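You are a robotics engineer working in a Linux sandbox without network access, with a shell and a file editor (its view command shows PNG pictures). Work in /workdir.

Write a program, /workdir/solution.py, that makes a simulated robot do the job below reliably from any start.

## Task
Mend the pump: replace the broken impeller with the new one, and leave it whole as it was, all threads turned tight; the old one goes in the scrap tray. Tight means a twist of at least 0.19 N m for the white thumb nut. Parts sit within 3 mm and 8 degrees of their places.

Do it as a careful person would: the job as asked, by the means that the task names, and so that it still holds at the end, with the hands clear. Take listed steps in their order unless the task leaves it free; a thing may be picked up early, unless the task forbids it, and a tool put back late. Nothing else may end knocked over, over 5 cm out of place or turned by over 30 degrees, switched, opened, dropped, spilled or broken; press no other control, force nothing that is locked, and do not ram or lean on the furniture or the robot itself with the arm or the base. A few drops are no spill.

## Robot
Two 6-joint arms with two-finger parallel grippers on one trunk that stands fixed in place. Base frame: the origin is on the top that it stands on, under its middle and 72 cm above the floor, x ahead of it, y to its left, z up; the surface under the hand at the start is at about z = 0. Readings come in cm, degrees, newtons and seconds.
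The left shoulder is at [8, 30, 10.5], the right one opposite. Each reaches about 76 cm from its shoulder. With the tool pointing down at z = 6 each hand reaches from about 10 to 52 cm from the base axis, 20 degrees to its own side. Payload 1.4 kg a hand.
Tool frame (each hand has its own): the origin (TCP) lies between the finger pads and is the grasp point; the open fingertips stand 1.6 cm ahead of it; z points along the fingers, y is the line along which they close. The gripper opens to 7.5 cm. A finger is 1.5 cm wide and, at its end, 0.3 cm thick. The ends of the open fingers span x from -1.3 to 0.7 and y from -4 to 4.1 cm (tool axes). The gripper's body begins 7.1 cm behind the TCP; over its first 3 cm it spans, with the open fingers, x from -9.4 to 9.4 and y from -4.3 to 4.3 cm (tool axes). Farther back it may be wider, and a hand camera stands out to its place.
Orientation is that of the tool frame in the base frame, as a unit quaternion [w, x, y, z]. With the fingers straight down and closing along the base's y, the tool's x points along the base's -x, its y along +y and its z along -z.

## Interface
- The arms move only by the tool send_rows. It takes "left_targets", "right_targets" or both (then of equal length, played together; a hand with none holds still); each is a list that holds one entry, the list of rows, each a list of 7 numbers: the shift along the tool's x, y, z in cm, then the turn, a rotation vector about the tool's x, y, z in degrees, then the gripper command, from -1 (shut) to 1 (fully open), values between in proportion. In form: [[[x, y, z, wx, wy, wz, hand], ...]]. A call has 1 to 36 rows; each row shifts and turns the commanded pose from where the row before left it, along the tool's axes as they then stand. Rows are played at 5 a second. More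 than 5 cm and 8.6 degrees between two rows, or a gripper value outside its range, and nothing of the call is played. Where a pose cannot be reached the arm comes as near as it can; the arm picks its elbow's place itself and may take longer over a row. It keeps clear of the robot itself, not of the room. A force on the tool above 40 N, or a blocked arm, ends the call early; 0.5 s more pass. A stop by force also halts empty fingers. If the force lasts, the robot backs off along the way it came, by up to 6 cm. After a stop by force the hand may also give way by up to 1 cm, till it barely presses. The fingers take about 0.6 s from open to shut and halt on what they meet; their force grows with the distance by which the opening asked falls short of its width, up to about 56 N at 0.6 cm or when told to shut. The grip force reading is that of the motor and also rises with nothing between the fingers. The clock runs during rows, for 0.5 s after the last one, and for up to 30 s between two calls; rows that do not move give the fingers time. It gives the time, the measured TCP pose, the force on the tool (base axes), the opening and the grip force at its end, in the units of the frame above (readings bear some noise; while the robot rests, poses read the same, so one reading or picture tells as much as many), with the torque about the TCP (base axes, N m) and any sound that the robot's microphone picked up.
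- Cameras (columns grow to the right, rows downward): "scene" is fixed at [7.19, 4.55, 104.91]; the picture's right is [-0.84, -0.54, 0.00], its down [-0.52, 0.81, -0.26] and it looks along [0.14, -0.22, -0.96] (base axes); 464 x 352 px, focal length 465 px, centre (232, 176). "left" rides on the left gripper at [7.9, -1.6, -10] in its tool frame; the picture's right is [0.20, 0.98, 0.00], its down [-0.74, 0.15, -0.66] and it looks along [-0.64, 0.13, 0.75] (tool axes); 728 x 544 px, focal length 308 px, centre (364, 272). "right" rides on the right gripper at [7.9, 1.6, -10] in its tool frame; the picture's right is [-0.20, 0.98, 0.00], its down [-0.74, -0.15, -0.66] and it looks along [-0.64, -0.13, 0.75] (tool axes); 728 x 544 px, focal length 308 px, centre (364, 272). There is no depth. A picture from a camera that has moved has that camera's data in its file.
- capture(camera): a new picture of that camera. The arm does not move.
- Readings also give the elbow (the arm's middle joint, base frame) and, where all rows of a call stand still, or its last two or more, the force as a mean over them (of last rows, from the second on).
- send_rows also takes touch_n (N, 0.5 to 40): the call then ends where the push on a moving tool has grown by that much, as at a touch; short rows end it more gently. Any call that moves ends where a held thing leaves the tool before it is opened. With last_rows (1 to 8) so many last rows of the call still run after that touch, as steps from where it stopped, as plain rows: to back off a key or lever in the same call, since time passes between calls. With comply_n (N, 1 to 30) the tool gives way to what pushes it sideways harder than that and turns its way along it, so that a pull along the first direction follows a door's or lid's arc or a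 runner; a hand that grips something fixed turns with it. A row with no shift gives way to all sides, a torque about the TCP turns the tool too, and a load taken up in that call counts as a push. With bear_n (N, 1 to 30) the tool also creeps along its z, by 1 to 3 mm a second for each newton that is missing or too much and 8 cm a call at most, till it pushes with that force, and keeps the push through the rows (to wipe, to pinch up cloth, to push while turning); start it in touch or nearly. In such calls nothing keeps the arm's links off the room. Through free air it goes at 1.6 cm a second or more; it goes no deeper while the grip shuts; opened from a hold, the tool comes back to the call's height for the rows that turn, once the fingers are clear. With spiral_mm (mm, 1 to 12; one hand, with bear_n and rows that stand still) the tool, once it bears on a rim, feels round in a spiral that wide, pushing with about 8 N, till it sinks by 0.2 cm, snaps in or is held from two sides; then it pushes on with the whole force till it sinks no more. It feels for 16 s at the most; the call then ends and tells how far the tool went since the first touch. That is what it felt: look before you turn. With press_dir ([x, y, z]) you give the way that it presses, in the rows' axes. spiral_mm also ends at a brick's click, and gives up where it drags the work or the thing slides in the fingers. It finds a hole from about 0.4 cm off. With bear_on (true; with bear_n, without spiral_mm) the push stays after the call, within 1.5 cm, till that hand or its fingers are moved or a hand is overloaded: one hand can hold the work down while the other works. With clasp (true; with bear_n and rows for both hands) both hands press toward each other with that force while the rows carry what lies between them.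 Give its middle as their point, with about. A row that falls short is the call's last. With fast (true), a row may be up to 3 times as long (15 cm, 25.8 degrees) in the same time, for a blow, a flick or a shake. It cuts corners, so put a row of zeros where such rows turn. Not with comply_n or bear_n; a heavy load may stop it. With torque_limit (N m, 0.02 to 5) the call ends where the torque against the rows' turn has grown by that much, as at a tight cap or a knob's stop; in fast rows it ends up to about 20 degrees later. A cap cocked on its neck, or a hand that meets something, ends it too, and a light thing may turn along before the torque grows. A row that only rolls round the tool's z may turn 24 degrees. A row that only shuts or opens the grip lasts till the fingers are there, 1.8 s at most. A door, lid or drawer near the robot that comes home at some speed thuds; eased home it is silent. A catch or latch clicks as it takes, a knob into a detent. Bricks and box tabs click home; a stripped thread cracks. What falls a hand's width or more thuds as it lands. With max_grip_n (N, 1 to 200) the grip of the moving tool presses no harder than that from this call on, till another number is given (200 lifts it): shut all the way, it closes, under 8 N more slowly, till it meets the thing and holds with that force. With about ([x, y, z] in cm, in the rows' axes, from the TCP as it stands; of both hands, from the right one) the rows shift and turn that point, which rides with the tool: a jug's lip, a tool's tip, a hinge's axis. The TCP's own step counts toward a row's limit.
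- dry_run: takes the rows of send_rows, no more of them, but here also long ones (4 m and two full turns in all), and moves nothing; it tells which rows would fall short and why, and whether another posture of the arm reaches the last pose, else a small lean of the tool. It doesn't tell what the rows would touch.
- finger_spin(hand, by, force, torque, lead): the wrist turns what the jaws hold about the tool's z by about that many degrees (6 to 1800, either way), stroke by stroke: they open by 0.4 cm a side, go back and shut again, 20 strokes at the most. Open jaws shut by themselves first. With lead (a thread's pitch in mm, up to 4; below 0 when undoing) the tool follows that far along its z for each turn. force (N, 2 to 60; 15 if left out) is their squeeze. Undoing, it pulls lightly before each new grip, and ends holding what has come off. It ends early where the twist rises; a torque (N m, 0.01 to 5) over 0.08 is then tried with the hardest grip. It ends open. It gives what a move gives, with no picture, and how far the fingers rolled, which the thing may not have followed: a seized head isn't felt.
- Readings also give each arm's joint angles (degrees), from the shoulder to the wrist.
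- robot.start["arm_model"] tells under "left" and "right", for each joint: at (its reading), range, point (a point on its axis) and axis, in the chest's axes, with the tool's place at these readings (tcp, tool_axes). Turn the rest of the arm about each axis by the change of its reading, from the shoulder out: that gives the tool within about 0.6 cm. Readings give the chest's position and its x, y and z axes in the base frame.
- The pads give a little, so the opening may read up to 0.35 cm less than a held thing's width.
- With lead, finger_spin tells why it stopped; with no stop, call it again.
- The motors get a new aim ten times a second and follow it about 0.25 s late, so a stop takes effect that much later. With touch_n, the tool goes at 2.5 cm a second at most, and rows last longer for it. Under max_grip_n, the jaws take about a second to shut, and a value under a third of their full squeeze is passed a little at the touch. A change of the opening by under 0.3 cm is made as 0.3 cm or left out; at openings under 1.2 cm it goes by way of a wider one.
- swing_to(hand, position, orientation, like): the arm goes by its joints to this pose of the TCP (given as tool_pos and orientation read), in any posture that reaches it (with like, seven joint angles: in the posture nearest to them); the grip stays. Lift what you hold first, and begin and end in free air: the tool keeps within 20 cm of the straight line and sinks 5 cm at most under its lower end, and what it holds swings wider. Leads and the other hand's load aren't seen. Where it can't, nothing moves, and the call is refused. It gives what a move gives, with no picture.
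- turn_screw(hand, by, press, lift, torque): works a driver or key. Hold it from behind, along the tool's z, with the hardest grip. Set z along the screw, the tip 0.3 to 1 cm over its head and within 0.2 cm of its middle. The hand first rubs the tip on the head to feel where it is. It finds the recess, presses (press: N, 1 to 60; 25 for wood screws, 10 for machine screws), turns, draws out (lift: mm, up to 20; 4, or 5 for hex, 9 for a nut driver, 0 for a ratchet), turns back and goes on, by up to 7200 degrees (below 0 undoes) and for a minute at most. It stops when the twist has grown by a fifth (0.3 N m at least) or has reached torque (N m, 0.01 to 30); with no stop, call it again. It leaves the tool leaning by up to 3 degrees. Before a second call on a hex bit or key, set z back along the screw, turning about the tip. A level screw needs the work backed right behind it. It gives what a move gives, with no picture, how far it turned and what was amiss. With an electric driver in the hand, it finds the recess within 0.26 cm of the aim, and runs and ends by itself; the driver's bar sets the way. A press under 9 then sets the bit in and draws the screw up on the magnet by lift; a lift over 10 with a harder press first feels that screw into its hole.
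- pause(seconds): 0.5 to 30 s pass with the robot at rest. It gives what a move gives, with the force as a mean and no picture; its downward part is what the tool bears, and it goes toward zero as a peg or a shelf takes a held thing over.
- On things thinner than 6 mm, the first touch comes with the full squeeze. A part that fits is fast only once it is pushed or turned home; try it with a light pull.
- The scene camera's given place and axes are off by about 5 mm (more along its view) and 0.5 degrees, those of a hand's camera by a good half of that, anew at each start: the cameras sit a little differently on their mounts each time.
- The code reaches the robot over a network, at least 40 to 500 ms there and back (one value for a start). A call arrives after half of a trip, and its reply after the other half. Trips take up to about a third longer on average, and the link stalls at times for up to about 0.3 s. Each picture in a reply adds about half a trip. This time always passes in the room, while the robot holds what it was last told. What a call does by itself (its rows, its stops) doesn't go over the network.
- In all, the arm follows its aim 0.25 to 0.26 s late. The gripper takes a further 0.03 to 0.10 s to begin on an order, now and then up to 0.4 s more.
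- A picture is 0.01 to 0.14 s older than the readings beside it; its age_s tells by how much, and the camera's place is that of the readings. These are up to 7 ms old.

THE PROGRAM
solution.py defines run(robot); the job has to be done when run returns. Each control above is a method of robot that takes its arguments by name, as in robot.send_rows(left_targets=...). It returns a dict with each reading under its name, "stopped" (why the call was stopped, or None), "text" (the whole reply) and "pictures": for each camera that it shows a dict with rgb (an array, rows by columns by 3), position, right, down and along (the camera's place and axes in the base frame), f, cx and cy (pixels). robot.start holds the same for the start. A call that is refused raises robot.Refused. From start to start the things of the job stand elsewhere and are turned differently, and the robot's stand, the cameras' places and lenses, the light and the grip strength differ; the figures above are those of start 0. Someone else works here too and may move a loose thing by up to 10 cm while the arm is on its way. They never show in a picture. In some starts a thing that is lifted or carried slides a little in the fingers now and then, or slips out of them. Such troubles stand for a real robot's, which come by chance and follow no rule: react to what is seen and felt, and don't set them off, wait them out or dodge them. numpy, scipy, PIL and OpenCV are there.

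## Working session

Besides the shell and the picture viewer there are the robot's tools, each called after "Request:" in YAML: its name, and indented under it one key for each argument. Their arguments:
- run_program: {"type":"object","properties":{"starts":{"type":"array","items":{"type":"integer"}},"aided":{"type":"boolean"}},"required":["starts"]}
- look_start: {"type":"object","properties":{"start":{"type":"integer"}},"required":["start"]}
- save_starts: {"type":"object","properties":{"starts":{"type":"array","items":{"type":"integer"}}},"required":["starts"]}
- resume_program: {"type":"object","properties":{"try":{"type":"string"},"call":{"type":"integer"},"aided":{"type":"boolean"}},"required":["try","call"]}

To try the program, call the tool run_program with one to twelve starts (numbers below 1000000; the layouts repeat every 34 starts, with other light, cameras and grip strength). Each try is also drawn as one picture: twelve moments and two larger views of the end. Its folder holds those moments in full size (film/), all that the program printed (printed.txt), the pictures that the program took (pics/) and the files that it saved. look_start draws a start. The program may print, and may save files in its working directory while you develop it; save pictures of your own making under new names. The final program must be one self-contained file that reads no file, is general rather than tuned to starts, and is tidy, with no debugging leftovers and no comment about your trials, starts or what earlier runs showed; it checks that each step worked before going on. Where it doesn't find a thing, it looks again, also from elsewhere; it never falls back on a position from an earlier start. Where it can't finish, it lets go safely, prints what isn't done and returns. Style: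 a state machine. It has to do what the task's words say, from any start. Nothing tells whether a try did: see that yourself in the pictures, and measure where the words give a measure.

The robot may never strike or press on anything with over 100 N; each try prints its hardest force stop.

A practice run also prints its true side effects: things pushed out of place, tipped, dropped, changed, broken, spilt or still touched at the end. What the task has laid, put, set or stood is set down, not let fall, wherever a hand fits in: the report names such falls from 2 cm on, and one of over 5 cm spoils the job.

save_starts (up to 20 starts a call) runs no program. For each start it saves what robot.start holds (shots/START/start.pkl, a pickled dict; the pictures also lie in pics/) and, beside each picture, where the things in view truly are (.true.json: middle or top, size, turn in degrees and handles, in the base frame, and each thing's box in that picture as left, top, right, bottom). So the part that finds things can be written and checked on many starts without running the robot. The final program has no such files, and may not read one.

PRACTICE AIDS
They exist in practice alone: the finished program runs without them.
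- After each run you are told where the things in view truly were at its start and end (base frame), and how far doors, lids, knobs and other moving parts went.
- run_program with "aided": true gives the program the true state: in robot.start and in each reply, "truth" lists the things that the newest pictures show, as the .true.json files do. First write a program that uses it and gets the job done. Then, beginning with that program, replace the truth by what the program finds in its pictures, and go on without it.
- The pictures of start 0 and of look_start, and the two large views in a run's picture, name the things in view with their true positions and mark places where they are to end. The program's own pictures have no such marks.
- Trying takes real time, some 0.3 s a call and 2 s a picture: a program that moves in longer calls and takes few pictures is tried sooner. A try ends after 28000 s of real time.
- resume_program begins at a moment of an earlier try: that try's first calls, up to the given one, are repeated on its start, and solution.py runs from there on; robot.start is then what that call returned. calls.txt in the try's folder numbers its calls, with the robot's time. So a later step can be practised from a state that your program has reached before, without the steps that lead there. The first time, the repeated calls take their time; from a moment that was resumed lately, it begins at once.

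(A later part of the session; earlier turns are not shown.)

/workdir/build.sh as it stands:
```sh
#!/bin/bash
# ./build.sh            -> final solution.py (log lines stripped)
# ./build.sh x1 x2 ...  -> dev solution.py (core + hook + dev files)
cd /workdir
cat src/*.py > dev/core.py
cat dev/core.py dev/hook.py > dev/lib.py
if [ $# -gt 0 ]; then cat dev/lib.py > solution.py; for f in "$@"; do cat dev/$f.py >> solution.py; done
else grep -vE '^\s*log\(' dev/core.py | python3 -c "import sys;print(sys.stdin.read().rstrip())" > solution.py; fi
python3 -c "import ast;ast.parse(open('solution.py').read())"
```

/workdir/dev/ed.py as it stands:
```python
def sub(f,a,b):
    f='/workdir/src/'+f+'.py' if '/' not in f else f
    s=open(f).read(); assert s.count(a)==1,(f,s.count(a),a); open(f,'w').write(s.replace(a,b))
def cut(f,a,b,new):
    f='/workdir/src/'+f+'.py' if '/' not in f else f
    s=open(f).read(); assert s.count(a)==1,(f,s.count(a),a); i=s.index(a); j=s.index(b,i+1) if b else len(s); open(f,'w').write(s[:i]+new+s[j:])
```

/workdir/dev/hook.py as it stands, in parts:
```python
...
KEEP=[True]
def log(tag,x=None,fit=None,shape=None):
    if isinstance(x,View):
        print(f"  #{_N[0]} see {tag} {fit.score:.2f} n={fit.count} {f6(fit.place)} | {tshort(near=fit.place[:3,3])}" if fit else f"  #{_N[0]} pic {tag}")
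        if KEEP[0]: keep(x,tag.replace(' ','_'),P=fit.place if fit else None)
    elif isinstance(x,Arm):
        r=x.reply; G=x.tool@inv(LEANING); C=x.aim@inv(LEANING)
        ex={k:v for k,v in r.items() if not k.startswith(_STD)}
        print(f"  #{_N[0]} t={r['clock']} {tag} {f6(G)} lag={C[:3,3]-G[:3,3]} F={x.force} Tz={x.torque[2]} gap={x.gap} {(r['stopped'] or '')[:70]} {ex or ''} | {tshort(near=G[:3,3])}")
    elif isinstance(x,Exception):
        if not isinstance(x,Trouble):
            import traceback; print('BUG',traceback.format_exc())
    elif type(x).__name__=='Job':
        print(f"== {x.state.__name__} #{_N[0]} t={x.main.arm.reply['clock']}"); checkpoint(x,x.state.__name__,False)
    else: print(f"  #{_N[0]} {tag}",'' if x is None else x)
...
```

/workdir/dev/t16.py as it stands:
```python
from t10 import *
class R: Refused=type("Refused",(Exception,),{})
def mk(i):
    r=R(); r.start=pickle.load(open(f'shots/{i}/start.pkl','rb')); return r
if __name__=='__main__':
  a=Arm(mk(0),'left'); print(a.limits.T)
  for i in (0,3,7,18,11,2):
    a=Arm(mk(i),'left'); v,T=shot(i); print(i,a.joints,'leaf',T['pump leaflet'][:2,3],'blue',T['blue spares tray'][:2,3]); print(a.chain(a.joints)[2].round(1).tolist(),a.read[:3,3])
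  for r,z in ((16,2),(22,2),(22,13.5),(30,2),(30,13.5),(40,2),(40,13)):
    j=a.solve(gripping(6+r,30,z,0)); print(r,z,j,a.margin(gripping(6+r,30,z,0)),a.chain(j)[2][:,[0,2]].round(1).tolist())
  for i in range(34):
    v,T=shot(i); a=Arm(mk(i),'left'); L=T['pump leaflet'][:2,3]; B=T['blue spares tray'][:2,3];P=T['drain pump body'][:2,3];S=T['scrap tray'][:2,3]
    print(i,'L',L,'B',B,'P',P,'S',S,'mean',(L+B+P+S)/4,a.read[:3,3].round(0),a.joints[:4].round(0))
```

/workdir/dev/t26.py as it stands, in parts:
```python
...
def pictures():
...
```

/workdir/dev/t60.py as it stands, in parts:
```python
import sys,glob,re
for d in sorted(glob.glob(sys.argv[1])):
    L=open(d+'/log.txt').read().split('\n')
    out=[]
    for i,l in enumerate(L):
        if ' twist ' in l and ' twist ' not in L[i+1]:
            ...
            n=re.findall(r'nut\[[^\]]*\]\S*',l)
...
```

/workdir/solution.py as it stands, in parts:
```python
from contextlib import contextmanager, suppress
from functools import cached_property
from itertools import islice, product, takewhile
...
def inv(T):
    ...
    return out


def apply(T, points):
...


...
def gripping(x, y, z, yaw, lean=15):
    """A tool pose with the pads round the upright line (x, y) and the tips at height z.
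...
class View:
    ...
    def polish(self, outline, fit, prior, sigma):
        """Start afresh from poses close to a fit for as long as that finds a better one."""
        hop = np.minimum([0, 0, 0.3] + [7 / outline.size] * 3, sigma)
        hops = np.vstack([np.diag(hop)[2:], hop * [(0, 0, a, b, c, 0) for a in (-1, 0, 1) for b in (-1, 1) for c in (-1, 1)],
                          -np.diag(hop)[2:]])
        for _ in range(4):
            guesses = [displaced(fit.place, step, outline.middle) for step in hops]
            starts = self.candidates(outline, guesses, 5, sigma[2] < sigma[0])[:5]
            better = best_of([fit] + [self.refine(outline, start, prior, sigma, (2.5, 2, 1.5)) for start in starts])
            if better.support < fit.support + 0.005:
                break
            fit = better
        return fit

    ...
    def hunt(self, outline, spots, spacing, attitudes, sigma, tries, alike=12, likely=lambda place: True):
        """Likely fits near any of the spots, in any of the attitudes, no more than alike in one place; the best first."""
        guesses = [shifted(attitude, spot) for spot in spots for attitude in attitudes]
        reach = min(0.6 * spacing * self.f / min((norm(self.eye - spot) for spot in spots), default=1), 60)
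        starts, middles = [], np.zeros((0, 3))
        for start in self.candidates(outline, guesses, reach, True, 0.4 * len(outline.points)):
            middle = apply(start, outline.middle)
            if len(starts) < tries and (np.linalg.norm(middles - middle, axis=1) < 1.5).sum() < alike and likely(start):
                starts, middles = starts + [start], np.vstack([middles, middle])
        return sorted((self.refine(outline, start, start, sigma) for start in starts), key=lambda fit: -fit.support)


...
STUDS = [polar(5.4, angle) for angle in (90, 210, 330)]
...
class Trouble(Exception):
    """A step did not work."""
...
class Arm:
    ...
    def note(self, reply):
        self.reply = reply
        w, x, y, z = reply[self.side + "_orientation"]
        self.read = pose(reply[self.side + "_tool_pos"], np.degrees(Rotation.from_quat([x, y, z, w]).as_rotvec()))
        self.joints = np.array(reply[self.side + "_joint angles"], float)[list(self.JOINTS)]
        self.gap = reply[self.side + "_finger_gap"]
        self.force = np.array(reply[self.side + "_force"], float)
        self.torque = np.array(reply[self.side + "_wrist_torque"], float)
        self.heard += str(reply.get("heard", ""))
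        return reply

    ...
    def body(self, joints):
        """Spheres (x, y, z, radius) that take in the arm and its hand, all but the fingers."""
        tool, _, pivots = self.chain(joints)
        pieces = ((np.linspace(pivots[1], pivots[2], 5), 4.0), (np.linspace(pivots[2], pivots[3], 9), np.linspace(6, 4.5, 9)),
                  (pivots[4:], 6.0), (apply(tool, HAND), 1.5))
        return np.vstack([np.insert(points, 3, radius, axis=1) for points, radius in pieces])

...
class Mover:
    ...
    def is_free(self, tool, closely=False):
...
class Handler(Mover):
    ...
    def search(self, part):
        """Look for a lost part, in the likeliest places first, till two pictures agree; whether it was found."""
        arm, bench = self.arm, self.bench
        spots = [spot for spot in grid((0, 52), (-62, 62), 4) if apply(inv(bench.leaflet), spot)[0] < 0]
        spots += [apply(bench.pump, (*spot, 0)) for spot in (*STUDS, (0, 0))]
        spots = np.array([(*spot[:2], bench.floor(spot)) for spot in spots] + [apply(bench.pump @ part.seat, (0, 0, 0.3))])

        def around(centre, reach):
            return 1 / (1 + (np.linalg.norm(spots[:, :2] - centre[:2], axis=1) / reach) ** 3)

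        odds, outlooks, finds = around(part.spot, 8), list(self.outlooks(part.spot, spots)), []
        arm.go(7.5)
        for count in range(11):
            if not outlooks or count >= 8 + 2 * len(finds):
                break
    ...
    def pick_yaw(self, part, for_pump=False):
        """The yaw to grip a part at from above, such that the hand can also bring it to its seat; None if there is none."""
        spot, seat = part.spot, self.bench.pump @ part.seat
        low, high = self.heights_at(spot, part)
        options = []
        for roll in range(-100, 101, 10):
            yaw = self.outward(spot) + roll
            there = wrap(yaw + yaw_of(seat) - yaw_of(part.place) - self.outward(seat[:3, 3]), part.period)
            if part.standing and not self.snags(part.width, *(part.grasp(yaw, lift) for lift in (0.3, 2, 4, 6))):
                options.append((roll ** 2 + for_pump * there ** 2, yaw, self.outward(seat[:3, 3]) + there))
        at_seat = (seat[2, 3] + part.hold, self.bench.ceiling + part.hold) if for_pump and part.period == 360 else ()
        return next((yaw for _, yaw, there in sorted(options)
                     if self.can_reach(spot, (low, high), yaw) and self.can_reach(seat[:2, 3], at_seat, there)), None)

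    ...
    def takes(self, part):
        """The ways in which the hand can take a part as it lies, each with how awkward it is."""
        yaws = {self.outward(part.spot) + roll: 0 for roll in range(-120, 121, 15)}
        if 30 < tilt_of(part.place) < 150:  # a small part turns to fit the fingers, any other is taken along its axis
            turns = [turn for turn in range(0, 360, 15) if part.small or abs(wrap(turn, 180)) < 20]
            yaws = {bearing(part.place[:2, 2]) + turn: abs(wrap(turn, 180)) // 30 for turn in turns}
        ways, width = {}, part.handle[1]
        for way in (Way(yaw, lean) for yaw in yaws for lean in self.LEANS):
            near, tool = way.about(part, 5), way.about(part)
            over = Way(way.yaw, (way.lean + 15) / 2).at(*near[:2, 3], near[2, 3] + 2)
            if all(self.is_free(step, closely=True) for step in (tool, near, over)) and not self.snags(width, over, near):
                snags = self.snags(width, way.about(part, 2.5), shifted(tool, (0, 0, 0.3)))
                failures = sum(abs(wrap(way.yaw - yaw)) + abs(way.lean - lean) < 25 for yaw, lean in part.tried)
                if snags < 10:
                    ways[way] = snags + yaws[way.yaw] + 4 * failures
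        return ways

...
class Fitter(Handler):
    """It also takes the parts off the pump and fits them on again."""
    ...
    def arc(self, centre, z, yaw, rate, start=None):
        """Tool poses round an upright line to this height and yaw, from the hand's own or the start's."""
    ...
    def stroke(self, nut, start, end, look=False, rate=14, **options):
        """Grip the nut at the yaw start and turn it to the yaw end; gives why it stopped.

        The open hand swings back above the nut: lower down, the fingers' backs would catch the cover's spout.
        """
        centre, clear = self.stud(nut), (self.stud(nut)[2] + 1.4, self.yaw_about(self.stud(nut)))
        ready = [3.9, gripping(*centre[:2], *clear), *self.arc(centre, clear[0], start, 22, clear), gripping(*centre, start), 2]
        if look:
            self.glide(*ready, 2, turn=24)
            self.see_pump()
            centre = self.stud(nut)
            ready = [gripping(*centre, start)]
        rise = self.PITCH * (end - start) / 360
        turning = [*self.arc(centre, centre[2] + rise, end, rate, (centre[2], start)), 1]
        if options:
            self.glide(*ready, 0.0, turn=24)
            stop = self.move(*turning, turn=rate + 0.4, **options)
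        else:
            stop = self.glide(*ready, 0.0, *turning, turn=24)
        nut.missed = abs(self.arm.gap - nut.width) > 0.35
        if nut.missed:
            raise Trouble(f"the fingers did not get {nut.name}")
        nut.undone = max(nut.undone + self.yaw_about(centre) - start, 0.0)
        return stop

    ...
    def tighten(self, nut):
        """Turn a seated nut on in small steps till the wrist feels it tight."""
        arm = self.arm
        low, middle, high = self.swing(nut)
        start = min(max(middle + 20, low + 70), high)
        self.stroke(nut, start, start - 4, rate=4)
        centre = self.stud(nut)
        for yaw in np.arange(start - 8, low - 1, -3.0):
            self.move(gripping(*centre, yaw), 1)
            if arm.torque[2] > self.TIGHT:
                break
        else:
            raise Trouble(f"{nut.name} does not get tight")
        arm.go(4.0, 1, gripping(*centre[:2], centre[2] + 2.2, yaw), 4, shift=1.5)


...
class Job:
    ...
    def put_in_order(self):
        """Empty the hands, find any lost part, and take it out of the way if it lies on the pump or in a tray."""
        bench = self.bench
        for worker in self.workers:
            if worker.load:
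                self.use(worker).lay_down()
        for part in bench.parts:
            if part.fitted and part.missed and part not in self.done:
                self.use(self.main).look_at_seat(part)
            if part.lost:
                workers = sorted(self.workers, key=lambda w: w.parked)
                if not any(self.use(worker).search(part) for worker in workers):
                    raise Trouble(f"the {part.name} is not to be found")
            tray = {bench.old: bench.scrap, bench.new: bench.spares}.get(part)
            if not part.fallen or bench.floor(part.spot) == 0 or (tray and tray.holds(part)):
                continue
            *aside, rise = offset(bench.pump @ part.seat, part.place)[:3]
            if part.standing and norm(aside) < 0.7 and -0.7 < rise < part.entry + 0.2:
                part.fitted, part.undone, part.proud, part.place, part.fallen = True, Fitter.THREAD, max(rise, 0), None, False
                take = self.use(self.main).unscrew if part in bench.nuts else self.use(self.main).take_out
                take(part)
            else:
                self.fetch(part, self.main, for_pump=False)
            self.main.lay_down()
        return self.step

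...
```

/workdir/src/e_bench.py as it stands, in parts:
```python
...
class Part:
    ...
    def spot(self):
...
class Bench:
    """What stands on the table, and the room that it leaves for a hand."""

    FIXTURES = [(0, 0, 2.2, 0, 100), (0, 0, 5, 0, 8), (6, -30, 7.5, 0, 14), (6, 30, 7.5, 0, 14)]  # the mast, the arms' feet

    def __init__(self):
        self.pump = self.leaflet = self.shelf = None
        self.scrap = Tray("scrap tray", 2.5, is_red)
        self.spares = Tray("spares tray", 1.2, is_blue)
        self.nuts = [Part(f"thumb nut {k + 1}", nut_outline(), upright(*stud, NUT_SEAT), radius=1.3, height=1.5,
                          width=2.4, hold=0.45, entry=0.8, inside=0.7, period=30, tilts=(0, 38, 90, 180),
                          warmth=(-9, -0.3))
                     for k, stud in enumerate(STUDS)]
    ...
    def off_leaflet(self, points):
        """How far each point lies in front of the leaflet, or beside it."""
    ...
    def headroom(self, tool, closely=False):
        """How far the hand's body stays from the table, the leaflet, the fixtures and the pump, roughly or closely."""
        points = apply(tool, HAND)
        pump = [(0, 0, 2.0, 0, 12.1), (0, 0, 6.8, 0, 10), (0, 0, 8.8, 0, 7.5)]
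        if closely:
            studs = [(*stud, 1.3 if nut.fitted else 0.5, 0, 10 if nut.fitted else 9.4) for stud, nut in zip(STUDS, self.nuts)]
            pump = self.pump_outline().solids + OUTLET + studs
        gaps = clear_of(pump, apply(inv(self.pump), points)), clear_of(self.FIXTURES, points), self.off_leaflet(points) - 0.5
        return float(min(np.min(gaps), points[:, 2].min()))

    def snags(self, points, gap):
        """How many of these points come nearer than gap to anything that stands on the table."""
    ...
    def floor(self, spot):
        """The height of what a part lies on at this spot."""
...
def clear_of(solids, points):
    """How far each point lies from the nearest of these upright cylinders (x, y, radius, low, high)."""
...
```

```bash
cd /workdir && python3 - <<'E'
import sys; sys.path.insert(0,'dev')
from ed import *
sub('a_geometry',"from contextlib import contextmanager, suppress\n",'''"""Mend the pump: swap its broken impeller for the new one and put it together again.

The class Job, at the end, is the state machine. It works with two Fitters, one for each arm, which find the
things on the Bench by fitting their outlines to the cameras' pictures.
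"""

from contextlib import contextmanager, suppress
''')
sub('b_vision','''        hops = np.vstack([np.diag(hop)[2:], hop * [(0, 0, a, b, c, 0) for a in (-1, 0, 1) for b in (-1, 1) for c in (-1, 1)],
                          -np.diag(hop)[2:]])
''','''        mixed = [(0, 0, a, b, c, 0) for a in (-1, 0, 1) for b in (-1, 1) for c in (-1, 1)]
        hops = np.vstack([np.diag(hop)[2:], hop * mixed, -np.diag(hop)[2:]])
''')
sub('b_vision',"Likely fits near any of the spots, in any of the attitudes, no more than alike in one place; the best first.","Likely fits near the spots, in any of the attitudes, no more than alike in one place; the best first.")
sub('d_arm','''        pieces = ((np.linspace(pivots[1], pivots[2], 5), 4.0), (np.linspace(pivots[2], pivots[3], 9), np.linspace(6, 4.5, 9)),
''','''        pieces = ((np.linspace(pivots[1], pivots[2], 5), 4.0),
                  (np.linspace(pivots[2], pivots[3], 9), np.linspace(6, 4.5, 9)),
''')
sub('d_arm','        self.reply = reply\n','        log("REPLY", (self, reply))\n')
sub('e_bench',"    FIXTURES = [(0, 0, 2.2, 0, 100), (0, 0, 5, 0, 8), (6, -30, 7.5, 0, 14), (6, 30, 7.5, 0, 14)]  # the mast, the arms' feet\n",
"    FIXTURES = [(0, 0, 2.2, 0, 100), (0, 0, 5, 0, 8),        # the robot's mast\n                (6, -30, 7.5, 0, 14), (6, 30, 7.5, 0, 14)]  # and its arms' feet\n")
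sub('e_bench',"            studs = [(*stud, 1.3 if nut.fitted else 0.5, 0, 10 if nut.fitted else 9.4) for stud, nut in zip(STUDS, self.nuts)]\n",
"            studs = [(*stud, 1.3, 0, 10) if nut.fitted else (*stud, 0.5, 0, 9.4) for stud, nut in zip(STUDS, self.nuts)]\n")
sub('e_bench',"        gaps = clear_of(pump, apply(inv(self.pump), points)), clear_of(self.FIXTURES, points), self.off_leaflet(points) - 0.5\n        return float(min(np.min(gaps), points[:, 2].min()))",
"        return float(np.min([clear_of(pump, apply(inv(self.pump), points)), clear_of(self.FIXTURES, points),\n                             self.off_leaflet(points) - 0.5, points[:, 2]]))")
sub('f2_handler',"        spots = np.array([(*spot[:2], bench.floor(spot)) for spot in spots] + [apply(bench.pump @ part.seat, (0, 0, 0.3))])\n",
"        seat = apply(bench.pump @ part.seat, (0, 0, 0.3))\n        spots = np.array([(*spot[:2], bench.floor(spot)) for spot in spots] + [seat])\n")
sub('f2_handler',"The yaw to grip a part at from above, such that the hand can also bring it to its seat; None if there is none.","The yaw to grip a part at from above, such that the hand can also bring it to its seat; or None.")
sub('f2_handler',"            if all(self.is_free(step, closely=True) for step in (tool, near, over)) and not self.snags(width, over, near):\n",
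"            free = all(self.is_free(step, closely=True) for step in (tool, near, over))\n            if free and not self.snags(width, over, near):\n")
sub('f3_fitter',"        ready = [3.9, gripping(*centre[:2], *clear), *self.arc(centre, clear[0], start, 22, clear), gripping(*centre, start), 2]\n",
"        back = self.arc(centre, clear[0], start, 22, clear)\n        ready = [3.9, gripping(*centre[:2], *clear), *back, gripping(*centre, start), 2]\n")
sub('f3_fitter','''            raise Trouble(f"{nut.name} does not get tight")
''','''            raise Trouble(f"{nut.name} does not get tight")
        print(f"The wrist reads {arm.torque[2]:.2f} N m on {nut.name}.")
''')
sub('g_job',"                part.fitted, part.undone, part.proud, part.place, part.fallen = True, Fitter.THREAD, max(rise, 0), None, False\n",
"                part.fitted, part.place, part.fallen = True, None, False\n                part.undone, part.proud = Fitter.THREAD, max(rise, 0)\n")
sub('/workdir/dev/hook.py',"def log(tag,x=None,fit=None,shape=None):\n","def log(tag,x=None,fit=None,shape=None):\n    if tag=='REPLY': x[0].reply=x[1]; return\n")
E
sed -n 122,126p src/e_bench.py; ./build.sh && awk 'length>120' solution.py; python3 dev/unused.py; ./build.sh xa; cat dev/xa.py; timeout 500 python3 dev/mock.py 0 8 17 21 2>&1 | tail -12 | cut -c1-200
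```

```text
    FIXTURES = [(0, 0, 2.2, 0, 100), (0, 0, 5, 0, 8),        # the robot's mast
                (6, -30, 7.5, 0, 14), (6, 30, 7.5, 0, 14)]  # and its arms' feet

    def __init__(self):
attrs never read set()
import sys as _sys
def run(robot):
    _out=_sys.stdout; f=open('log.txt','w')
    class Tee:
        def write(s,t): f.write(t); f.flush(); s.buf+=t; *L,s.buf=s.buf.split('\n'); [_out.write(l[:200]+'\n') for l in L if not l.startswith(('  ','=='))]
        def flush(s): pass
    t=_sys.stdout=Tee(); t.buf=''
    robot=_SPY[0]=Spy(robot); job=None
    if 'BLOBS' in globals() and robot.start['clock']>1:
        key=min(BLOBS,key=lambda c:abs(c-robot.start['clock'])); job=restore(robot,BLOBS[key]); B=Bench()
        for p,q in zip(job.bench.parts,B.parts):
            for k,v in vars(q).items():
                if k not in ('fitted','berth','place','held','gripped','lost','fallen','undone','proud','period') or not hasattr(p,k): setattr(p,k,v)
        for p,q in ((job.bench.scrap,B.scrap),(job.bench.spares,B.spares)): p.height,p.coloured=q.height,q.coloured
        upgrade(job)
    job=job or Job(robot)
    if 'TRIES' in globals(): Job.TRIES=TRIES
    try: experiment(job,robot) if 'experiment' in globals() else job.run()
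    finally: _sys.stdout=_out
           ~~~^^^^^^^^^^^^^^^^^^^^^^^^^^^^^^^^^^^^
  File "/workdir/dev/lib.py", line 1971, in <genexpr>
    if not any(self.enter(goal) for _ in range(4)):
               ~~~~~~~~~~^^^^^^
  File "/workdir/dev/lib.py", line 1953, in enter
    self.line_up(goal)
    ~~~~~~~~~~~~^^^^^^
  File "/workdir/dev/lib.py", line 1908, in line_up
    log("lined", (offset(self.bench.pump @ goal, arm.tool @ self.load.held), arm.reply["clock"]))
                                                                             ^^^^^^^^^
AttributeError: 'Arm' object has no attribute 'reply'
21 sim 830s calls 358 cpu 17s apart 1.0 shelf 2.9 fit_new_impeller: 'Arm' object has no attribute 'reply' | fit_new_impeller: 'Arm' object has no attribute 'reply' | fit_new_impeller: 'Arm' object has
```

```bash
cd /workdir && grep -n "log" dev/mock.py dev/inj.py | cut -c1-220
```

```text
dev/mock.py:6:_log=[]; ROUTES=[]
dev/mock.py:7:def mlog(tag,x=None,*a):
dev/mock.py:10:    _log.append((tag,x.state.__name__ if type(x).__name__=='Job' else ''))
dev/mock.py:11:lib.log=mlog
```

```bash
cd /workdir && sed -i "7a\\    if tag=='REPLY': x[0].reply=x[1]; return" dev/mock.py && python3 - <<'E'
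import sys; sys.path.insert(0,'dev')
from ed import *
sub('e_bench',"(0, 0, 5, 0, 8),        # the robot's mast","(0, 0, 5, 0, 8),       # the robot's mast")
E
./build.sh xa; timeout 500 python3 dev/mock.py 0 8 17 21 2>&1 | tail -12 | cut -c1-260; cp -r src old/src_run039
```

```text
0 sim 1083s calls 444 cpu 21s apart 1.2 shelf 3.0 The wrist reads 0.42 N m on thumb nut 1. | The wrist reads 0.42 N m on thumb nut 2. | The wrist reads 0.42 N m on thumb nut 3. | The pump is mended. |  []  [] []
8 sim 1087s calls 445 cpu 25s apart 2.5 shelf 2.7 The wrist reads 0.42 N m on thumb nut 1. | The wrist reads 0.42 N m on thumb nut 2. | The wrist reads 0.42 N m on thumb nut 3. | The pump is mended. |  []  [] []
17 sim 1086s calls 443 cpu 24s apart 2.4 shelf 2.3 The wrist reads 0.42 N m on thumb nut 1. | The wrist reads 0.42 N m on thumb nut 2. | The wrist reads 0.42 N m on thumb nut 3. | The pump is mended. |  []  [] []
21 sim 1139s calls 466 cpu 23s apart 1.0 shelf 2.9 The wrist reads 0.42 N m on thumb nut 1. | The wrist reads 0.42 N m on thumb nut 2. | The wrist reads 0.42 N m on thumb nut 3. | The pump is mended. |  []  [] []
```

Request:
run_program:
  starts: [2045,2047,2050,2054,2055,2058,2060,2061,2063,2064,2068,2069]
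  aided: false

```text
start 2045: the program ran to its end; ended at 1315 s after 516 calls; force stops 0; side effects: none; picture: runs/039_start2045/film.png
truly, at the start (base frame, cm): drain pump body middle [17.7, -4.7, 5.2], turned -85.0 degrees; new impeller middle [25.6, 22.2, 1.9], turned -113.0 degrees; grey pump cover middle [18.8, -4.6, 10.0], turned -85.0 degrees; orange shaft cap middle [17.7, -4.7, 10.3], turned -85.0 degrees; white thumb nut middle [23.1, -4.2, 9.2], turned -85.0 degrees; white thumb nut middle [14.6, -0.3, 9.2], turned -85.0 degrees; white thumb nut middle [15.5, -9.6, 9.2], turned -85.0 degrees; scrap tray top [24.4, -29.5, 0.4], turned -96.0 degrees; blue spares tray middle [25.6, 22.2, 0.6], turned -113.0 degrees; scrap tray middle [24.4, -29.5, 1.3], turned -96.0 degrees; pump leaflet middle [56.8, -3.5, 13.3], turned -97.0 degrees
truly, at the end (base frame, cm): drain pump body middle [17.2, -4.4, 5.2], turned -90.0 degrees; grey pump cover middle [18.4, -4.5, 10.0], turned -90.0 degrees; orange shaft cap middle [17.2, -4.4, 10.3], turned -90.0 degrees; white thumb nut middle [22.6, -4.3, 9.2], turned -122.0 degrees; white thumb nut middle [14.5, 0.3, 9.2], turned -120.0 degrees; white thumb nut middle [14.6, -9.1, 9.2], turned -26.0 degrees; broken impeller middle [25.0, -29.5, 1.9], turned -94.0 degrees; scrap tray top [24.4, -29.5, 0.4], turned -96.0 degrees; scrap tray middle [24.4, -29.5, 1.3], turned -96.0 degrees; blue spares tray middle [25.6, 22.2, 0.6], turned -113.0 degrees
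The wrist reads 0.44 N m on thumb nut 1.
The wrist reads 0.44 N m on thumb nut 2.
The wrist reads 0.43 N m on thumb nut 3.
The pump is mended.

start 2047: the program ran to its end; ended at 1171 s after 487 calls; force stops 0; side effects: none; picture: runs/039_start2047/film.png
truly, at the start (base frame, cm): drain pump body middle [29.8, -14.3, 5.2], turned -126.0 degrees; new impeller middle [23.8, 13.0, 1.9], turned -92.0 degrees; grey pump cover middle [30.7, -14.9, 10.0], turned -126.0 degrees; orange shaft cap middle [29.8, -14.3, 10.3], turned -126.0 degrees; white thumb nut middle [34.2, -17.5, 9.2], turned -126.0 degrees; white thumb nut middle [30.4, -8.9, 9.2], turned -126.0 degrees; white thumb nut middle [24.9, -16.4, 9.2], turned -126.0 degrees; blue spares tray middle [23.8, 13.0, 0.6], turned -92.0 degrees; scrap tray middle [25.5, -38.6, 1.3], turned -74.0 degrees; pump leaflet middle [56.5, -11.7, 13.3], turned -78.0 degrees
truly, at the end (base frame, cm): drain pump body middle [29.6, -14.5, 5.2], turned -127.0 degrees; grey pump cover middle [30.5, -15.2, 10.0], turned -128.0 degrees; orange shaft cap middle [29.6, -14.5, 10.3], turned -131.0 degrees; white thumb nut middle [33.9, -17.8, 9.2], turned -161.0 degrees; white thumb nut middle [30.3, -9.2, 9.2], turned -144.0 degrees; white thumb nut middle [24.6, -16.6, 9.2], turned -162.0 degrees; broken impeller middle [25.6, -38.2, 1.9], turned -143.0 degrees; scrap tray top [25.5, -38.6, 0.4], turned -74.0 degrees; scrap tray middle [25.5, -38.6, 1.3], turned -74.0 degrees; blue spares tray middle [23.8, 13.0, 0.6], turned -92.0 degrees; pump leaflet middle [56.5, -11.7, 13.3], turned -78.0 degrees
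take_off_cover: the cover slipped out of the fingers
The wrist reads 0.44 N m on thumb nut 1.
The wrist reads 0.45 N m on thumb nut 2.
The wrist reads 0.45 N m on thumb nut 3.
The pump is mended.

start 2050: the program ran to its end; ended at 1329 s after 524 calls; force stops 0; side effects: none; picture: runs/039_start2050/film.png
truly, at the start (base frame, cm): drain pump body middle [25.7, -7.7, 5.2], turned -54.0 degrees; new impeller middle [24.0, 22.6, 1.9], turned -99.0 degrees; grey pump cover middle [26.6, -7.1, 10.0], turned -54.0 degrees; orange shaft cap middle [25.7, -7.7, 10.3], turned -54.0 degrees; white thumb nut middle [30.1, -4.6, 9.2], turned -54.0 degrees; white thumb nut middle [20.8, -5.5, 9.2], turned -54.0 degrees; white thumb nut middle [26.3, -13.1, 9.2], turned -54.0 degrees; scrap tray top [23.2, -31.6, 0.4], turned -69.0 degrees; blue spares tray middle [24.0, 22.6, 0.6], turned -99.0 degrees; scrap tray middle [23.2, -31.6, 1.3], turned -69.0 degrees; pump leaflet middle [56.7, -4.2, 13.3], turned -97.0 degrees
truly, at the end (base frame, cm): drain pump body middle [25.2, -8.1, 5.2], turned -52.0 degrees; new impeller middle [25.1, -8.1, 8.0], turned -120.0 degrees; grey pump cover middle [26.0, -7.4, 10.0], turned -52.0 degrees; orange shaft cap middle [25.2, -8.1, 10.3], turned -54.0 degrees; white thumb nut middle [29.4, -4.7, 9.2], turned -76.0 degrees; white thumb nut middle [20.2, -6.0, 9.2], turned -90.0 degrees; white thumb nut middle [25.9, -13.4, 9.2], turned -81.0 degrees; scrap tray middle [23.2, -31.6, 1.3], turned -69.0 degrees; blue spares tray middle [24.0, 22.6, 0.6], turned -99.0 degrees
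fit_cap: the cap is not where it was
The wrist reads 0.41 N m on thumb nut 1.
The wrist reads 0.41 N m on thumb nut 2.
The wrist reads 0.41 N m on thumb nut 3.
The pump is mended.

start 2054: the program ran to its end; ended at 1179 s after 469 calls; force stops 0; side effects: none; picture: runs/039_start2054/film.png
truly, at the start (base frame, cm): drain pump body middle [24.9, -6.7, 5.2], turned -65.0 degrees; new impeller middle [24.7, 23.0, 1.9], turned -108.0 degrees; grey pump cover middle [25.9, -6.2, 10.0], turned -65.0 degrees; orange shaft cap middle [24.9, -6.7, 10.3], turned -65.0 degrees; white thumb nut middle [29.8, -4.4, 9.2], turned -65.0 degrees; white thumb nut middle [20.5, -3.6, 9.2], turned -65.0 degrees; white thumb nut middle [24.4, -12.0, 9.2], turned -65.0 degrees; scrap tray top [23.5, -28.2, 0.4], turned -100.0 degrees; blue spares tray middle [24.7, 23.0, 0.6], turned -108.0 degrees; scrap tray middle [23.5, -28.2, 1.3], turned -100.0 degrees; pump leaflet middle [57.8, -2.7, 13.3], turned -83.0 degrees
truly, at the end (base frame, cm): drain pump body middle [24.8, -6.7, 5.2], turned -65.0 degrees; new impeller middle [24.8, -6.7, 8.0], turned -125.0 degrees; grey pump cover middle [25.7, -6.3, 10.0], turned -65.0 degrees; orange shaft cap middle [24.8, -6.7, 10.3], turned -62.0 degrees; white thumb nut middle [29.7, -4.4, 9.2], turned -100.0 degrees; white thumb nut middle [20.4, -3.6, 9.2], turned -100.0 degrees; white thumb nut middle [24.3, -12.1, 9.2], turned -103.0 degrees; broken impeller middle [23.8, -25.6, 1.9], turned -41.0 degrees; scrap tray top [23.5, -28.2, 0.4], turned -100.0 degrees; scrap tray middle [23.5, -28.2, 1.3], turned -100.0 degrees; blue spares tray middle [24.7, 23.0, 0.6], turned -108.0 degrees
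The wrist reads 0.41 N m on thumb nut 1.
The wrist reads 0.45 N m on thumb nut 2.
The wrist reads 0.44 N m on thumb nut 3.
The pump is mended.

start 2055: the program ran to its end; ended at 1198 s after 457 calls; force stops 0; side effects: none; picture: runs/039_start2055/film.png
truly, at the start (base frame, cm): drain pump body middle [29.3, -15.1, 5.2], turned -100.0 degrees; new impeller middle [26.0, 13.8, 1.9], turned -102.0 degrees; grey pump cover middle [30.4, -15.3, 10.0], turned -100.0 degrees; orange shaft cap middle [29.3, -15.1, 10.3], turned -100.0 degrees; white thumb nut middle [34.7, -16.0, 9.2], turned -100.0 degrees; white thumb nut middle [27.5, -10.0, 9.2], turned -100.0 degrees; white thumb nut middle [25.9, -19.2, 9.2], turned -100.0 degrees; blue spares tray middle [26.0, 13.8, 0.6], turned -102.0 degrees; pump leaflet middle [58.6, -15.3, 13.3], turned -86.0 degrees; scrap tray middle [22.1, -41.3, 1.3], turned -83.0 degrees
truly, at the end (base frame, cm): drain pump body middle [29.2, -15.1, 5.2], turned -100.0 degrees; grey pump cover middle [30.3, -15.3, 10.0], turned -100.0 degrees; orange shaft cap middle [29.2, -15.1, 10.3], turned -100.0 degrees; white thumb nut middle [34.5, -16.0, 9.2], turned -128.0 degrees; white thumb nut middle [27.3, -10.0, 9.2], turned -144.0 degrees; white thumb nut middle [25.8, -19.2, 9.2], turned -152.0 degrees; broken impeller middle [22.2, -40.7, 1.9], turned -125.0 degrees; scrap tray top [22.1, -41.3, 0.4], turned -83.0 degrees; scrap tray middle [22.1, -41.3, 1.3], turned -83.0 degrees; blue spares tray middle [26.0, 13.8, 0.6], turned -102.0 degrees; pump leaflet middle [58.6, -15.3, 13.3], turned -86.0 degrees
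The wrist reads 0.43 N m on thumb nut 1.
The wrist reads 0.42 N m on thumb nut 2.
The wrist reads 0.42 N m on thumb nut 3.
The pump is mended.

start 2058: the program ran to its end; ended at 1151 s after 480 calls; force stops 0; side effects: none; picture: runs/039_start2058/film.png
truly, at the start (base frame, cm): drain pump body middle [32.5, -6.5, 5.2], turned -49.0 degrees; new impeller middle [24.6, 17.9, 1.9], turned -90.0 degrees; grey pump cover middle [33.4, -5.8, 10.0], turned -49.0 degrees; orange shaft cap middle [32.5, -6.5, 10.3], turned -49.0 degrees; white thumb nut middle [36.6, -2.9, 9.2], turned -49.0 degrees; white thumb nut middle [27.4, -4.7, 9.2], turned -49.0 degrees; white thumb nut middle [33.5, -11.8, 9.2], turned -49.0 degrees; scrap tray top [23.5, -34.9, 0.4], turned -74.0 degrees; blue spares tray middle [24.6, 17.9, 0.6], turned -90.0 degrees; scrap tray middle [23.5, -34.9, 1.3], turned -74.0 degrees; pump leaflet middle [57.5, -8.0, 13.3], turned -88.0 degrees
truly, at the end (base frame, cm): drain pump body middle [32.4, -6.5, 5.2], turned -48.0 degrees; new impeller middle [32.4, -6.5, 8.0], turned -168.0 degrees; grey pump cover middle [33.2, -5.9, 10.0], turned -48.0 degrees; orange shaft cap middle [32.4, -6.5, 10.3], turned -48.0 degrees; white thumb nut middle [36.4, -2.9, 9.2], turned -24.0 degrees; white thumb nut middle [27.2, -4.9, 9.2], turned -78.0 degrees; white thumb nut middle [33.5, -11.8, 9.2], turned -68.0 degrees; broken impeller middle [23.3, -33.9, 1.9], turned -43.0 degrees; scrap tray top [23.5, -34.9, 0.4], turned -74.0 degrees; scrap tray middle [23.5, -34.9, 1.3], turned -74.0 degrees; blue spares tray middle [24.6, 17.9, 0.6], turned -90.0 degrees
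The wrist reads 0.44 N m on thumb nut 1.
The wrist reads 0.43 N m on thumb nut 2.
The wrist reads 0.43 N m on thumb nut 3.
The pump is mended.

start 2060: the program ran to its end; ended at 1236 s after 458 calls; force stops 0; side effects: none; picture: runs/039_start2060/film.png
truly, at the start (base frame, cm): drain pump body middle [20.9, -7.8, 5.2], turned -129.0 degrees; new impeller middle [23.9, 18.1, 1.9], turned -92.0 degrees; grey pump cover middle [21.7, -8.5, 10.0], turned -129.0 degrees; orange shaft cap middle [20.9, -7.8, 10.3], turned -129.0 degrees; white thumb nut middle [25.1, -11.2, 9.2], turned -129.0 degrees; white thumb nut middle [21.8, -2.5, 9.2], turned -129.0 degrees; white thumb nut middle [15.8, -9.7, 9.2], turned -129.0 degrees; blue spares tray middle [23.9, 18.1, 0.6], turned -92.0 degrees; scrap tray middle [21.9, -34.4, 1.3], turned -96.0 degrees; pump leaflet middle [56.6, -8.6, 13.3], turned -94.0 degrees
truly, at the end (base frame, cm): drain pump body middle [21.0, -7.8, 5.2], turned -128.0 degrees; new impeller middle [21.0, -7.8, 8.0], turned -8.0 degrees; grey pump cover middle [21.9, -8.6, 10.0], turned -128.0 degrees; orange shaft cap middle [21.0, -7.8, 10.3], turned -129.0 degrees; white thumb nut middle [25.3, -11.2, 9.2], turned -152.0 degrees; white thumb nut middle [21.8, -2.5, 9.2], turned -163.0 degrees; white thumb nut middle [16.0, -9.9, 9.2], turned 151.0 degrees; broken impeller middle [22.0, -34.6, 1.9], turned -142.0 degrees; scrap tray top [21.9, -34.4, 0.4], turned -96.0 degrees; scrap tray middle [21.9, -34.4, 1.3], turned -96.0 degrees; blue spares tray middle [23.9, 18.1, 0.6], turned -92.0 degrees; pump leaflet middle [56.6, -8.6, 13.3], turned -94.0 degrees
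The wrist reads 0.45 N m on thumb nut 1.
The wrist reads 0.43 N m on thumb nut 2.
The wrist reads 0.46 N m on thumb nut 3.
The pump is mended.

start 2061: the program ran to its end; ended at 1075 s after 459 calls; force stops 0; side effects: none; picture: runs/039_start2061/film.png
truly, at the start (base frame, cm): drain pump body middle [21.3, -11.5, 5.2], turned -136.0 degrees; new impeller middle [23.8, 13.9, 1.9], turned -109.0 degrees; grey pump cover middle [22.0, -12.3, 10.0], turned -136.0 degrees; white thumb nut middle [25.0, -15.3, 9.2], turned -136.0 degrees; white thumb nut middle [22.7, -6.3, 9.2], turned -136.0 degrees; white thumb nut middle [16.0, -12.8, 9.2], turned -136.0 degrees; scrap tray top [24.8, -42.0, 0.4], turned -82.0 degrees; blue spares tray middle [23.8, 13.9, 0.6], turned -109.0 degrees; scrap tray middle [24.8, -42.0, 1.3], turned -82.0 degrees; pump leaflet middle [57.7, -13.9, 13.3], turned -92.0 degrees
truly, at the end (base frame, cm): drain pump body middle [21.2, -11.5, 5.2], turned -136.0 degrees; grey pump cover middle [22.0, -12.2, 10.0], turned -136.0 degrees; white thumb nut middle [25.0, -15.4, 9.2], turned -89.0 degrees; white thumb nut middle [22.7, -6.3, 9.2], turned -72.0 degrees; white thumb nut middle [16.0, -12.8, 9.2], turned -148.0 degrees; broken impeller middle [24.7, -40.2, 1.9], turned -174.0 degrees; scrap tray top [24.8, -42.0, 0.4], turned -82.0 degrees; scrap tray middle [24.8, -42.0, 1.3], turned -82.0 degrees; blue spares tray middle [23.8, 13.9, 0.6], turned -109.0 degrees; pump leaflet middle [57.7, -13.9, 13.3], turned -92.0 degrees
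The wrist reads 0.42 N m on thumb nut 1.
The wrist reads 0.44 N m on thumb nut 2.
The wrist reads 0.47 N m on thumb nut 3.
The pump is mended.

start 2063: the program ran to its end; ended at 1275 s after 520 calls; force stops 0; side effects: none; picture: runs/039_start2063/film.png
truly, at the start (base frame, cm): drain pump body middle [22.1, -9.5, 5.2], turned -42.0 degrees; new impeller middle [26.1, 19.2, 1.9], turned -92.0 degrees; grey pump cover middle [22.8, -8.7, 10.0], turned -42.0 degrees; orange shaft cap middle [22.1, -9.5, 10.3], turned -42.0 degrees; white thumb nut middle [25.7, -5.5, 9.2], turned -42.0 degrees; white thumb nut middle [16.8, -8.3, 9.2], turned -42.0 degrees; white thumb nut middle [23.8, -14.6, 9.2], turned -42.0 degrees; blue spares tray middle [26.1, 19.2, 0.6], turned -92.0 degrees; scrap tray middle [25.8, -33.6, 1.3], turned -82.0 degrees; pump leaflet middle [56.0, -7.1, 13.3], turned -83.0 degrees
truly, at the end (base frame, cm): drain pump body middle [21.4, -9.8, 5.2], turned -41.0 degrees; grey pump cover middle [22.1, -9.0, 10.0], turned -41.0 degrees; orange shaft cap middle [21.4, -9.8, 10.3], turned -42.0 degrees; white thumb nut middle [25.0, -5.8, 9.2], turned -101.0 degrees; white thumb nut middle [16.1, -8.8, 9.2], turned -89.0 degrees; white thumb nut middle [23.2, -14.9, 9.2], turned -74.0 degrees; broken impeller middle [25.6, -32.9, 1.9], turned -62.0 degrees; scrap tray top [25.8, -33.6, 0.4], turned -82.0 degrees; scrap tray middle [25.8, -33.6, 1.3], turned -82.0 degrees; blue spares tray middle [26.1, 19.2, 0.6], turned -92.0 degrees; pump leaflet middle [56.0, -7.1, 13.3], turned -83.0 degrees
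screw_on_nut: the thumb nut 1 is not where it was
The wrist reads 0.41 N m on thumb nut 1.
The wrist reads 0.42 N m on thumb nut 2.
The wrist reads 0.45 N m on thumb nut 3.
The pump is mended.

start 2064: the program ran to its end; ended at 1248 s after 463 calls; force stops 0; side effects: none; picture: runs/039_start2064/film.png
truly, at the start (base frame, cm): drain pump body middle [30.6, -9.2, 5.2], turned -99.0 degrees; new impeller middle [25.8, 24.1, 1.9], turned -88.0 degrees; grey pump cover middle [31.7, -9.3, 10.0], turned -99.0 degrees; orange shaft cap middle [30.6, -9.2, 10.3], turned -99.0 degrees; white thumb nut middle [35.9, -10.0, 9.2], turned -99.0 degrees; white thumb nut middle [28.7, -4.1, 9.2], turned -99.0 degrees; white thumb nut middle [27.2, -13.3, 9.2], turned -99.0 degrees; scrap tray top [24.9, -29.6, 0.4], turned -82.0 degrees; blue spares tray middle [25.8, 24.1, 0.6], turned -88.0 degrees; scrap tray middle [24.9, -29.6, 1.3], turned -82.0 degrees; pump leaflet middle [58.7, -5.4, 13.3], turned -89.0 degrees
truly, at the end (base frame, cm): drain pump body middle [30.5, -9.1, 5.2], turned -99.0 degrees; new impeller middle [30.5, -9.1, 8.0], turned -159.0 degrees; grey pump cover middle [31.6, -9.3, 10.0], turned -99.0 degrees; orange shaft cap middle [30.5, -9.1, 10.3], turned -100.0 degrees; white thumb nut middle [35.8, -9.9, 9.2], turned -157.0 degrees; white thumb nut middle [28.6, -4.1, 9.2], turned -129.0 degrees; white thumb nut middle [27.1, -13.3, 9.2], turned -121.0 degrees; broken impeller middle [25.1, -28.9, 1.9], turned -95.0 degrees; scrap tray top [24.9, -29.6, 0.4], turned -82.0 degrees; scrap tray middle [24.9, -29.6, 1.3], turned -82.0 degrees; blue spares tray middle [25.8, 24.1, 0.6], turned -88.0 degrees
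The wrist reads 0.46 N m on thumb nut 1.
The wrist reads 0.43 N m on thumb nut 2.
The wrist reads 0.41 N m on thumb nut 3.
The pump is mended.

start 2068: the program ran to its end; ended at 1151 s after 461 calls; force stops 0; side effects: none; picture: runs/039_start2068/film.png
truly, at the start (base frame, cm): drain pump body middle [25.0, -5.0, 5.2], turned -42.0 degrees; new impeller middle [25.5, 24.4, 1.9], turned -86.0 degrees; grey pump cover middle [25.7, -4.2, 10.0], turned -42.0 degrees; orange shaft cap middle [25.0, -5.0, 10.3], turned -42.0 degrees; white thumb nut middle [28.6, -1.0, 9.2], turned -42.0 degrees; white thumb nut middle [19.7, -3.9, 9.2], turned -42.0 degrees; white thumb nut middle [26.6, -10.2, 9.2], turned -42.0 degrees; scrap tray top [24.5, -29.4, 0.4], turned -77.0 degrees; blue spares tray middle [25.5, 24.4, 0.6], turned -86.0 degrees; scrap tray middle [24.5, -29.4, 1.3], turned -77.0 degrees; pump leaflet middle [59.6, -4.2, 13.3], turned -92.0 degrees
truly, at the end (base frame, cm): drain pump body middle [24.8, -5.2, 5.2], turned -41.0 degrees; new impeller middle [24.8, -5.2, 8.0], turned -100.0 degrees; grey pump cover middle [25.5, -4.4, 10.0], turned -41.0 degrees; orange shaft cap middle [24.8, -5.2, 10.3], turned -42.0 degrees; white thumb nut middle [28.3, -1.1, 9.2], turned -68.0 degrees; white thumb nut middle [19.5, -4.1, 9.2], turned -86.0 degrees; white thumb nut middle [26.5, -10.3, 9.2], turned -74.0 degrees; broken impeller middle [24.9, -29.0, 1.9], turned -51.0 degrees; scrap tray top [24.5, -29.4, 0.4], turned -77.0 degrees; scrap tray middle [24.5, -29.4, 1.3], turned -77.0 degrees; blue spares tray middle [25.5, 24.4, 0.6], turned -86.0 degrees
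The wrist reads 0.41 N m on thumb nut 1.
The wrist reads 0.42 N m on thumb nut 2.
The wrist reads 0.41 N m on thumb nut 3.
The pump is mended.

start 2069: the program ran to its end; ended at 1276 s after 465 calls; force stops 0; side effects: none; picture: runs/039_start2069/film.png
truly, at the start (base frame, cm): drain pump body middle [21.5, -5.2, 5.2], turned -83.0 degrees; new impeller middle [23.4, 23.0, 1.9], turned -118.0 degrees; grey pump cover middle [22.6, -5.1, 10.0], turned -83.0 degrees; orange shaft cap middle [21.5, -5.2, 10.3], turned -83.0 degrees; white thumb nut middle [26.8, -4.6, 9.2], turned -83.0 degrees; white thumb nut middle [18.3, -0.9, 9.2], turned -83.0 degrees; white thumb nut middle [19.3, -10.2, 9.2], turned -83.0 degrees; broken impeller middle [21.5, -5.2, 8.0], turned -83.0 degrees; scrap tray top [25.9, -29.1, 0.4], turned -59.0 degrees; blue spares tray middle [23.4, 23.0, 0.6], turned -118.0 degrees; scrap tray middle [25.9, -29.1, 1.3], turned -59.0 degrees; pump leaflet middle [57.3, -5.1, 13.3], turned -90.0 degrees
truly, at the end (base frame, cm): drain pump body middle [21.4, -5.2, 5.2], turned -83.0 degrees; new impeller middle [21.4, -5.2, 8.0], turned -143.0 degrees; grey pump cover middle [22.4, -5.0, 10.0], turned -83.0 degrees; orange shaft cap middle [21.4, -5.2, 10.3], turned -82.0 degrees; white thumb nut middle [26.7, -4.5, 9.2], turned -139.0 degrees; white thumb nut middle [18.1, -0.9, 9.2], turned -116.0 degrees; white thumb nut middle [19.3, -10.2, 9.2], turned -106.0 degrees; broken impeller middle [26.1, -28.6, 1.9], turned -99.0 degrees; scrap tray top [25.9, -29.1, 0.4], turned -59.0 degrees; scrap tray middle [25.9, -29.1, 1.3], turned -59.0 degrees; blue spares tray middle [23.4, 23.0, 0.6], turned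 -118.0 degrees
The wrist reads 0.41 N m on thumb nut 1.
The wrist reads 0.44 N m on thumb nut 2.
The wrist reads 0.44 N m on thumb nut 3.
The pump is mended.
```

```bash
cd /workdir; python3 dev/t60.py 'runs/039_start*' | cut -c1-260; grep -h "old impeller\|scrap tray" runs/039_start2050/log.txt | cut -c1-160; for s in 2050 2063; do awk '/not where it was/{f=1} f' runs/039_start$s/log.txt | grep -v "made out" | head -12 | cut -c1-170; done
```

```text
039_start2045 snap 1 undone ['0', '0', '4'] proud ['0.01', '0.01', '-0.01', '0.01', '0.08', '0.04']
     ['T=[0.39, 0.44] n=2', 'T=[0.44] n=1', 'T=[0.43] n=1']
039_start2047 snap 1 undone ['0', '0', '0'] proud ['-0.01', '-0.', '0.', '0.', '0.', '-0.02']
     ['T=[0.34, 0.35, 0.44] n=3', 'T=[0.36, 0.38, 0.45] n=3', 'T=[0.45] n=1']
039_start2050 snap 1 undone ['0', '0', '0'] proud ['-0.', '-0.01', '0.02', '0.01', '0.', '0.']
     ['T=[0.37, 0.41] n=2', 'T=[0.41] n=1', 'T=[0.41] n=1']
039_start2054 snap 1 undone ['0', '0', '5'] proud ['0.02', '-0.', '0.01', '0.02', '0.01', '0.01']
     ['T=[0.41] n=1', 'T=[0.45] n=1', 'T=[0.39, 0.44] n=2']
039_start2055 snap 1 undone ['0', '0', '6'] proud ['-0.02', '0.01', '-0.01', '-0.02', '0.02', '-0.01']
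     ['T=[0.35, 0.43] n=2', 'T=[0.38, 0.38, 0.42] n=3', 'T=[0.42] n=1']
039_start2058 snap 1 undone ['0', '7', '10'] proud ['0.02', '0.03', '0.', '-0.', '-0.03', '0.03']
     ['T=[0.39, 0.36, 0.44] n=3', 'T=[0.33, 0.37, 0.39, 0.43] n=4', 'T=[0.43] n=1']
039_start2060 snap 1 undone ['0', '0', '0'] proud ['0.', '0.01', '-0.01', '0.01', '0.03', '0.']
     ['T=[0.45] n=1', 'T=[0.43] n=1', 'T=[0.46] n=1']
039_start2061 snap 1 undone ['0', '0', '0'] proud ['-0.', '0.03', '-0.', '-0.04', '-0.06', '-0.05']
     ['T=[0.39, 0.42] n=2', 'T=[0.44] n=1', 'T=[0.47] n=1']
039_start2063 snap 1 undone ['0', '0', '0'] proud ['0.03', '0.01', '0.', '-0.01', '-0.', '0.03']
     ['T=[0.36, 0.41] n=2', 'T=[0.36, 0.42] n=2', 'T=[0.45] n=1']
039_start2064 snap 1 undone ['0', '0', '0'] proud ['0.05', '0.02', '-0.01', '0.02', '0.04', '0.01']
     ['T=[0.4, 0.46] n=2', 'T=[0.43] n=1', 'T=[0.41] n=1']
039_start2068 snap 1 undone ['0', '0', '0'] proud ['-0.01', '0.01', '-0.', '0.01', '0.05', '0.04']
     ['T=[0.41] n=1', 'T=[0.42] n=1', 'T=[0.41] n=1']
039_start2069 snap 1 undone ['0', '0', '0'] proud ['0.02', '0.02', '0.01', '-0.08', '-0.05', '-0.01']
     ['T=[0.41] n=1', 'T=[0.44] n=1', 'T=[0.44] n=1']
  #1 scrap tray (0.78, 0.61, array([[  0.94,  -0.34,   0.  ,  22.5 ],
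  #204 scrap tray (0.74, 0.75, array([[  0.91,  -0.42,   0.  ,  23.5 ],
  #208 see old impeller 0.76 n=109 (23.64 -31.54 0.27 | -0.3 -0.1 -45.9) | 
fit_cap: the cap is not where it was
== back_off #239 t=650.5
== put_in_order #241 t=655.8
  #244 see search 0.84 n=55 (36.45 15.51 0.04 | -0.0 -0.0 -108.9) | 
  #246 see search 0.84 n=55 (36.48 15.36 0.04 | -0.0 -0.0 -108.9) | 
== fit_cap #246 t=667.4
  #253 see cap 0.74 n=54 (35.76 15.07 -0.09 | -0.0 -0.0 -108.9) | 
  #255 see cap 0.78 n=54 (35.93 14.98 -0.33 | -0.0 -0.0 -108.9) | 
  #258 t=702.3 shut (35.99 14.98 0.16 | -0.0 -0.4 -25.3) lag=[-0.39 -0.32 -0.39] F=[1.3 0.4 3.6] Tz=0.01 gap=1.55   | 
  #261 see load 0.88 n=34 (33.62 6.57 2.31 | -0.0 0.2 -122.9) | 
  #261   firm (0.69, 0.73, array([ 0.23, -0.15, -0.22,  0.  ,  0.01, -0.  ]))
  #263 t=713.3 touch (33.35 6.76 0.18 | -0.4 -0.7 -38.6) lag=[-0.54 -0.14 -0.38] F=[ 0.  -0.4  4.8] Tz=-0.04 gap=1.55   | 
screw_on_nut: the thumb nut 1 is not where it was
== back_off #297 t=727.1
== put_in_order #299 t=732.1
  #302 see search 0.92 n=60 (14.06 15.22 0.35 | 0.0 0.0 54.0) | 
  #304 see search 0.95 n=60 (14.07 15.23 0.30 | 0.0 -0.0 54.0) | 
== screw_on_nut #304 t=747.2
  #307 see thumb nut 1 0.97 n=60 (14.00 15.11 0.51 | 0.0 0.0 54.0) | 
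  #309 see thumb nut 1 0.97 n=60 (13.87 15.10 0.52 | 0.1 -0.0 54.0) | 
  #313 t=765.0 shut (13.86 14.96 0.74 | -0.1 0.1 89.9) lag=[-0.39  0.11 -0.12] F=[-0.1  2.   1.3] Tz=0.0 gap=2.37   | 
  #316 see load 0.75 n=40 (25.63 -5.66 13.54 | -0.1 0.4 19.8) | 
  #316   firm (0.61, 0.61, array([-0.01,  0.05,  0.05,  0.01, -0.  , -0.  ]))
  #316 see pump 0.86 n=175 (22.04 -9.83 0.02 | 0.1 -0.3 -41.0) | 
```

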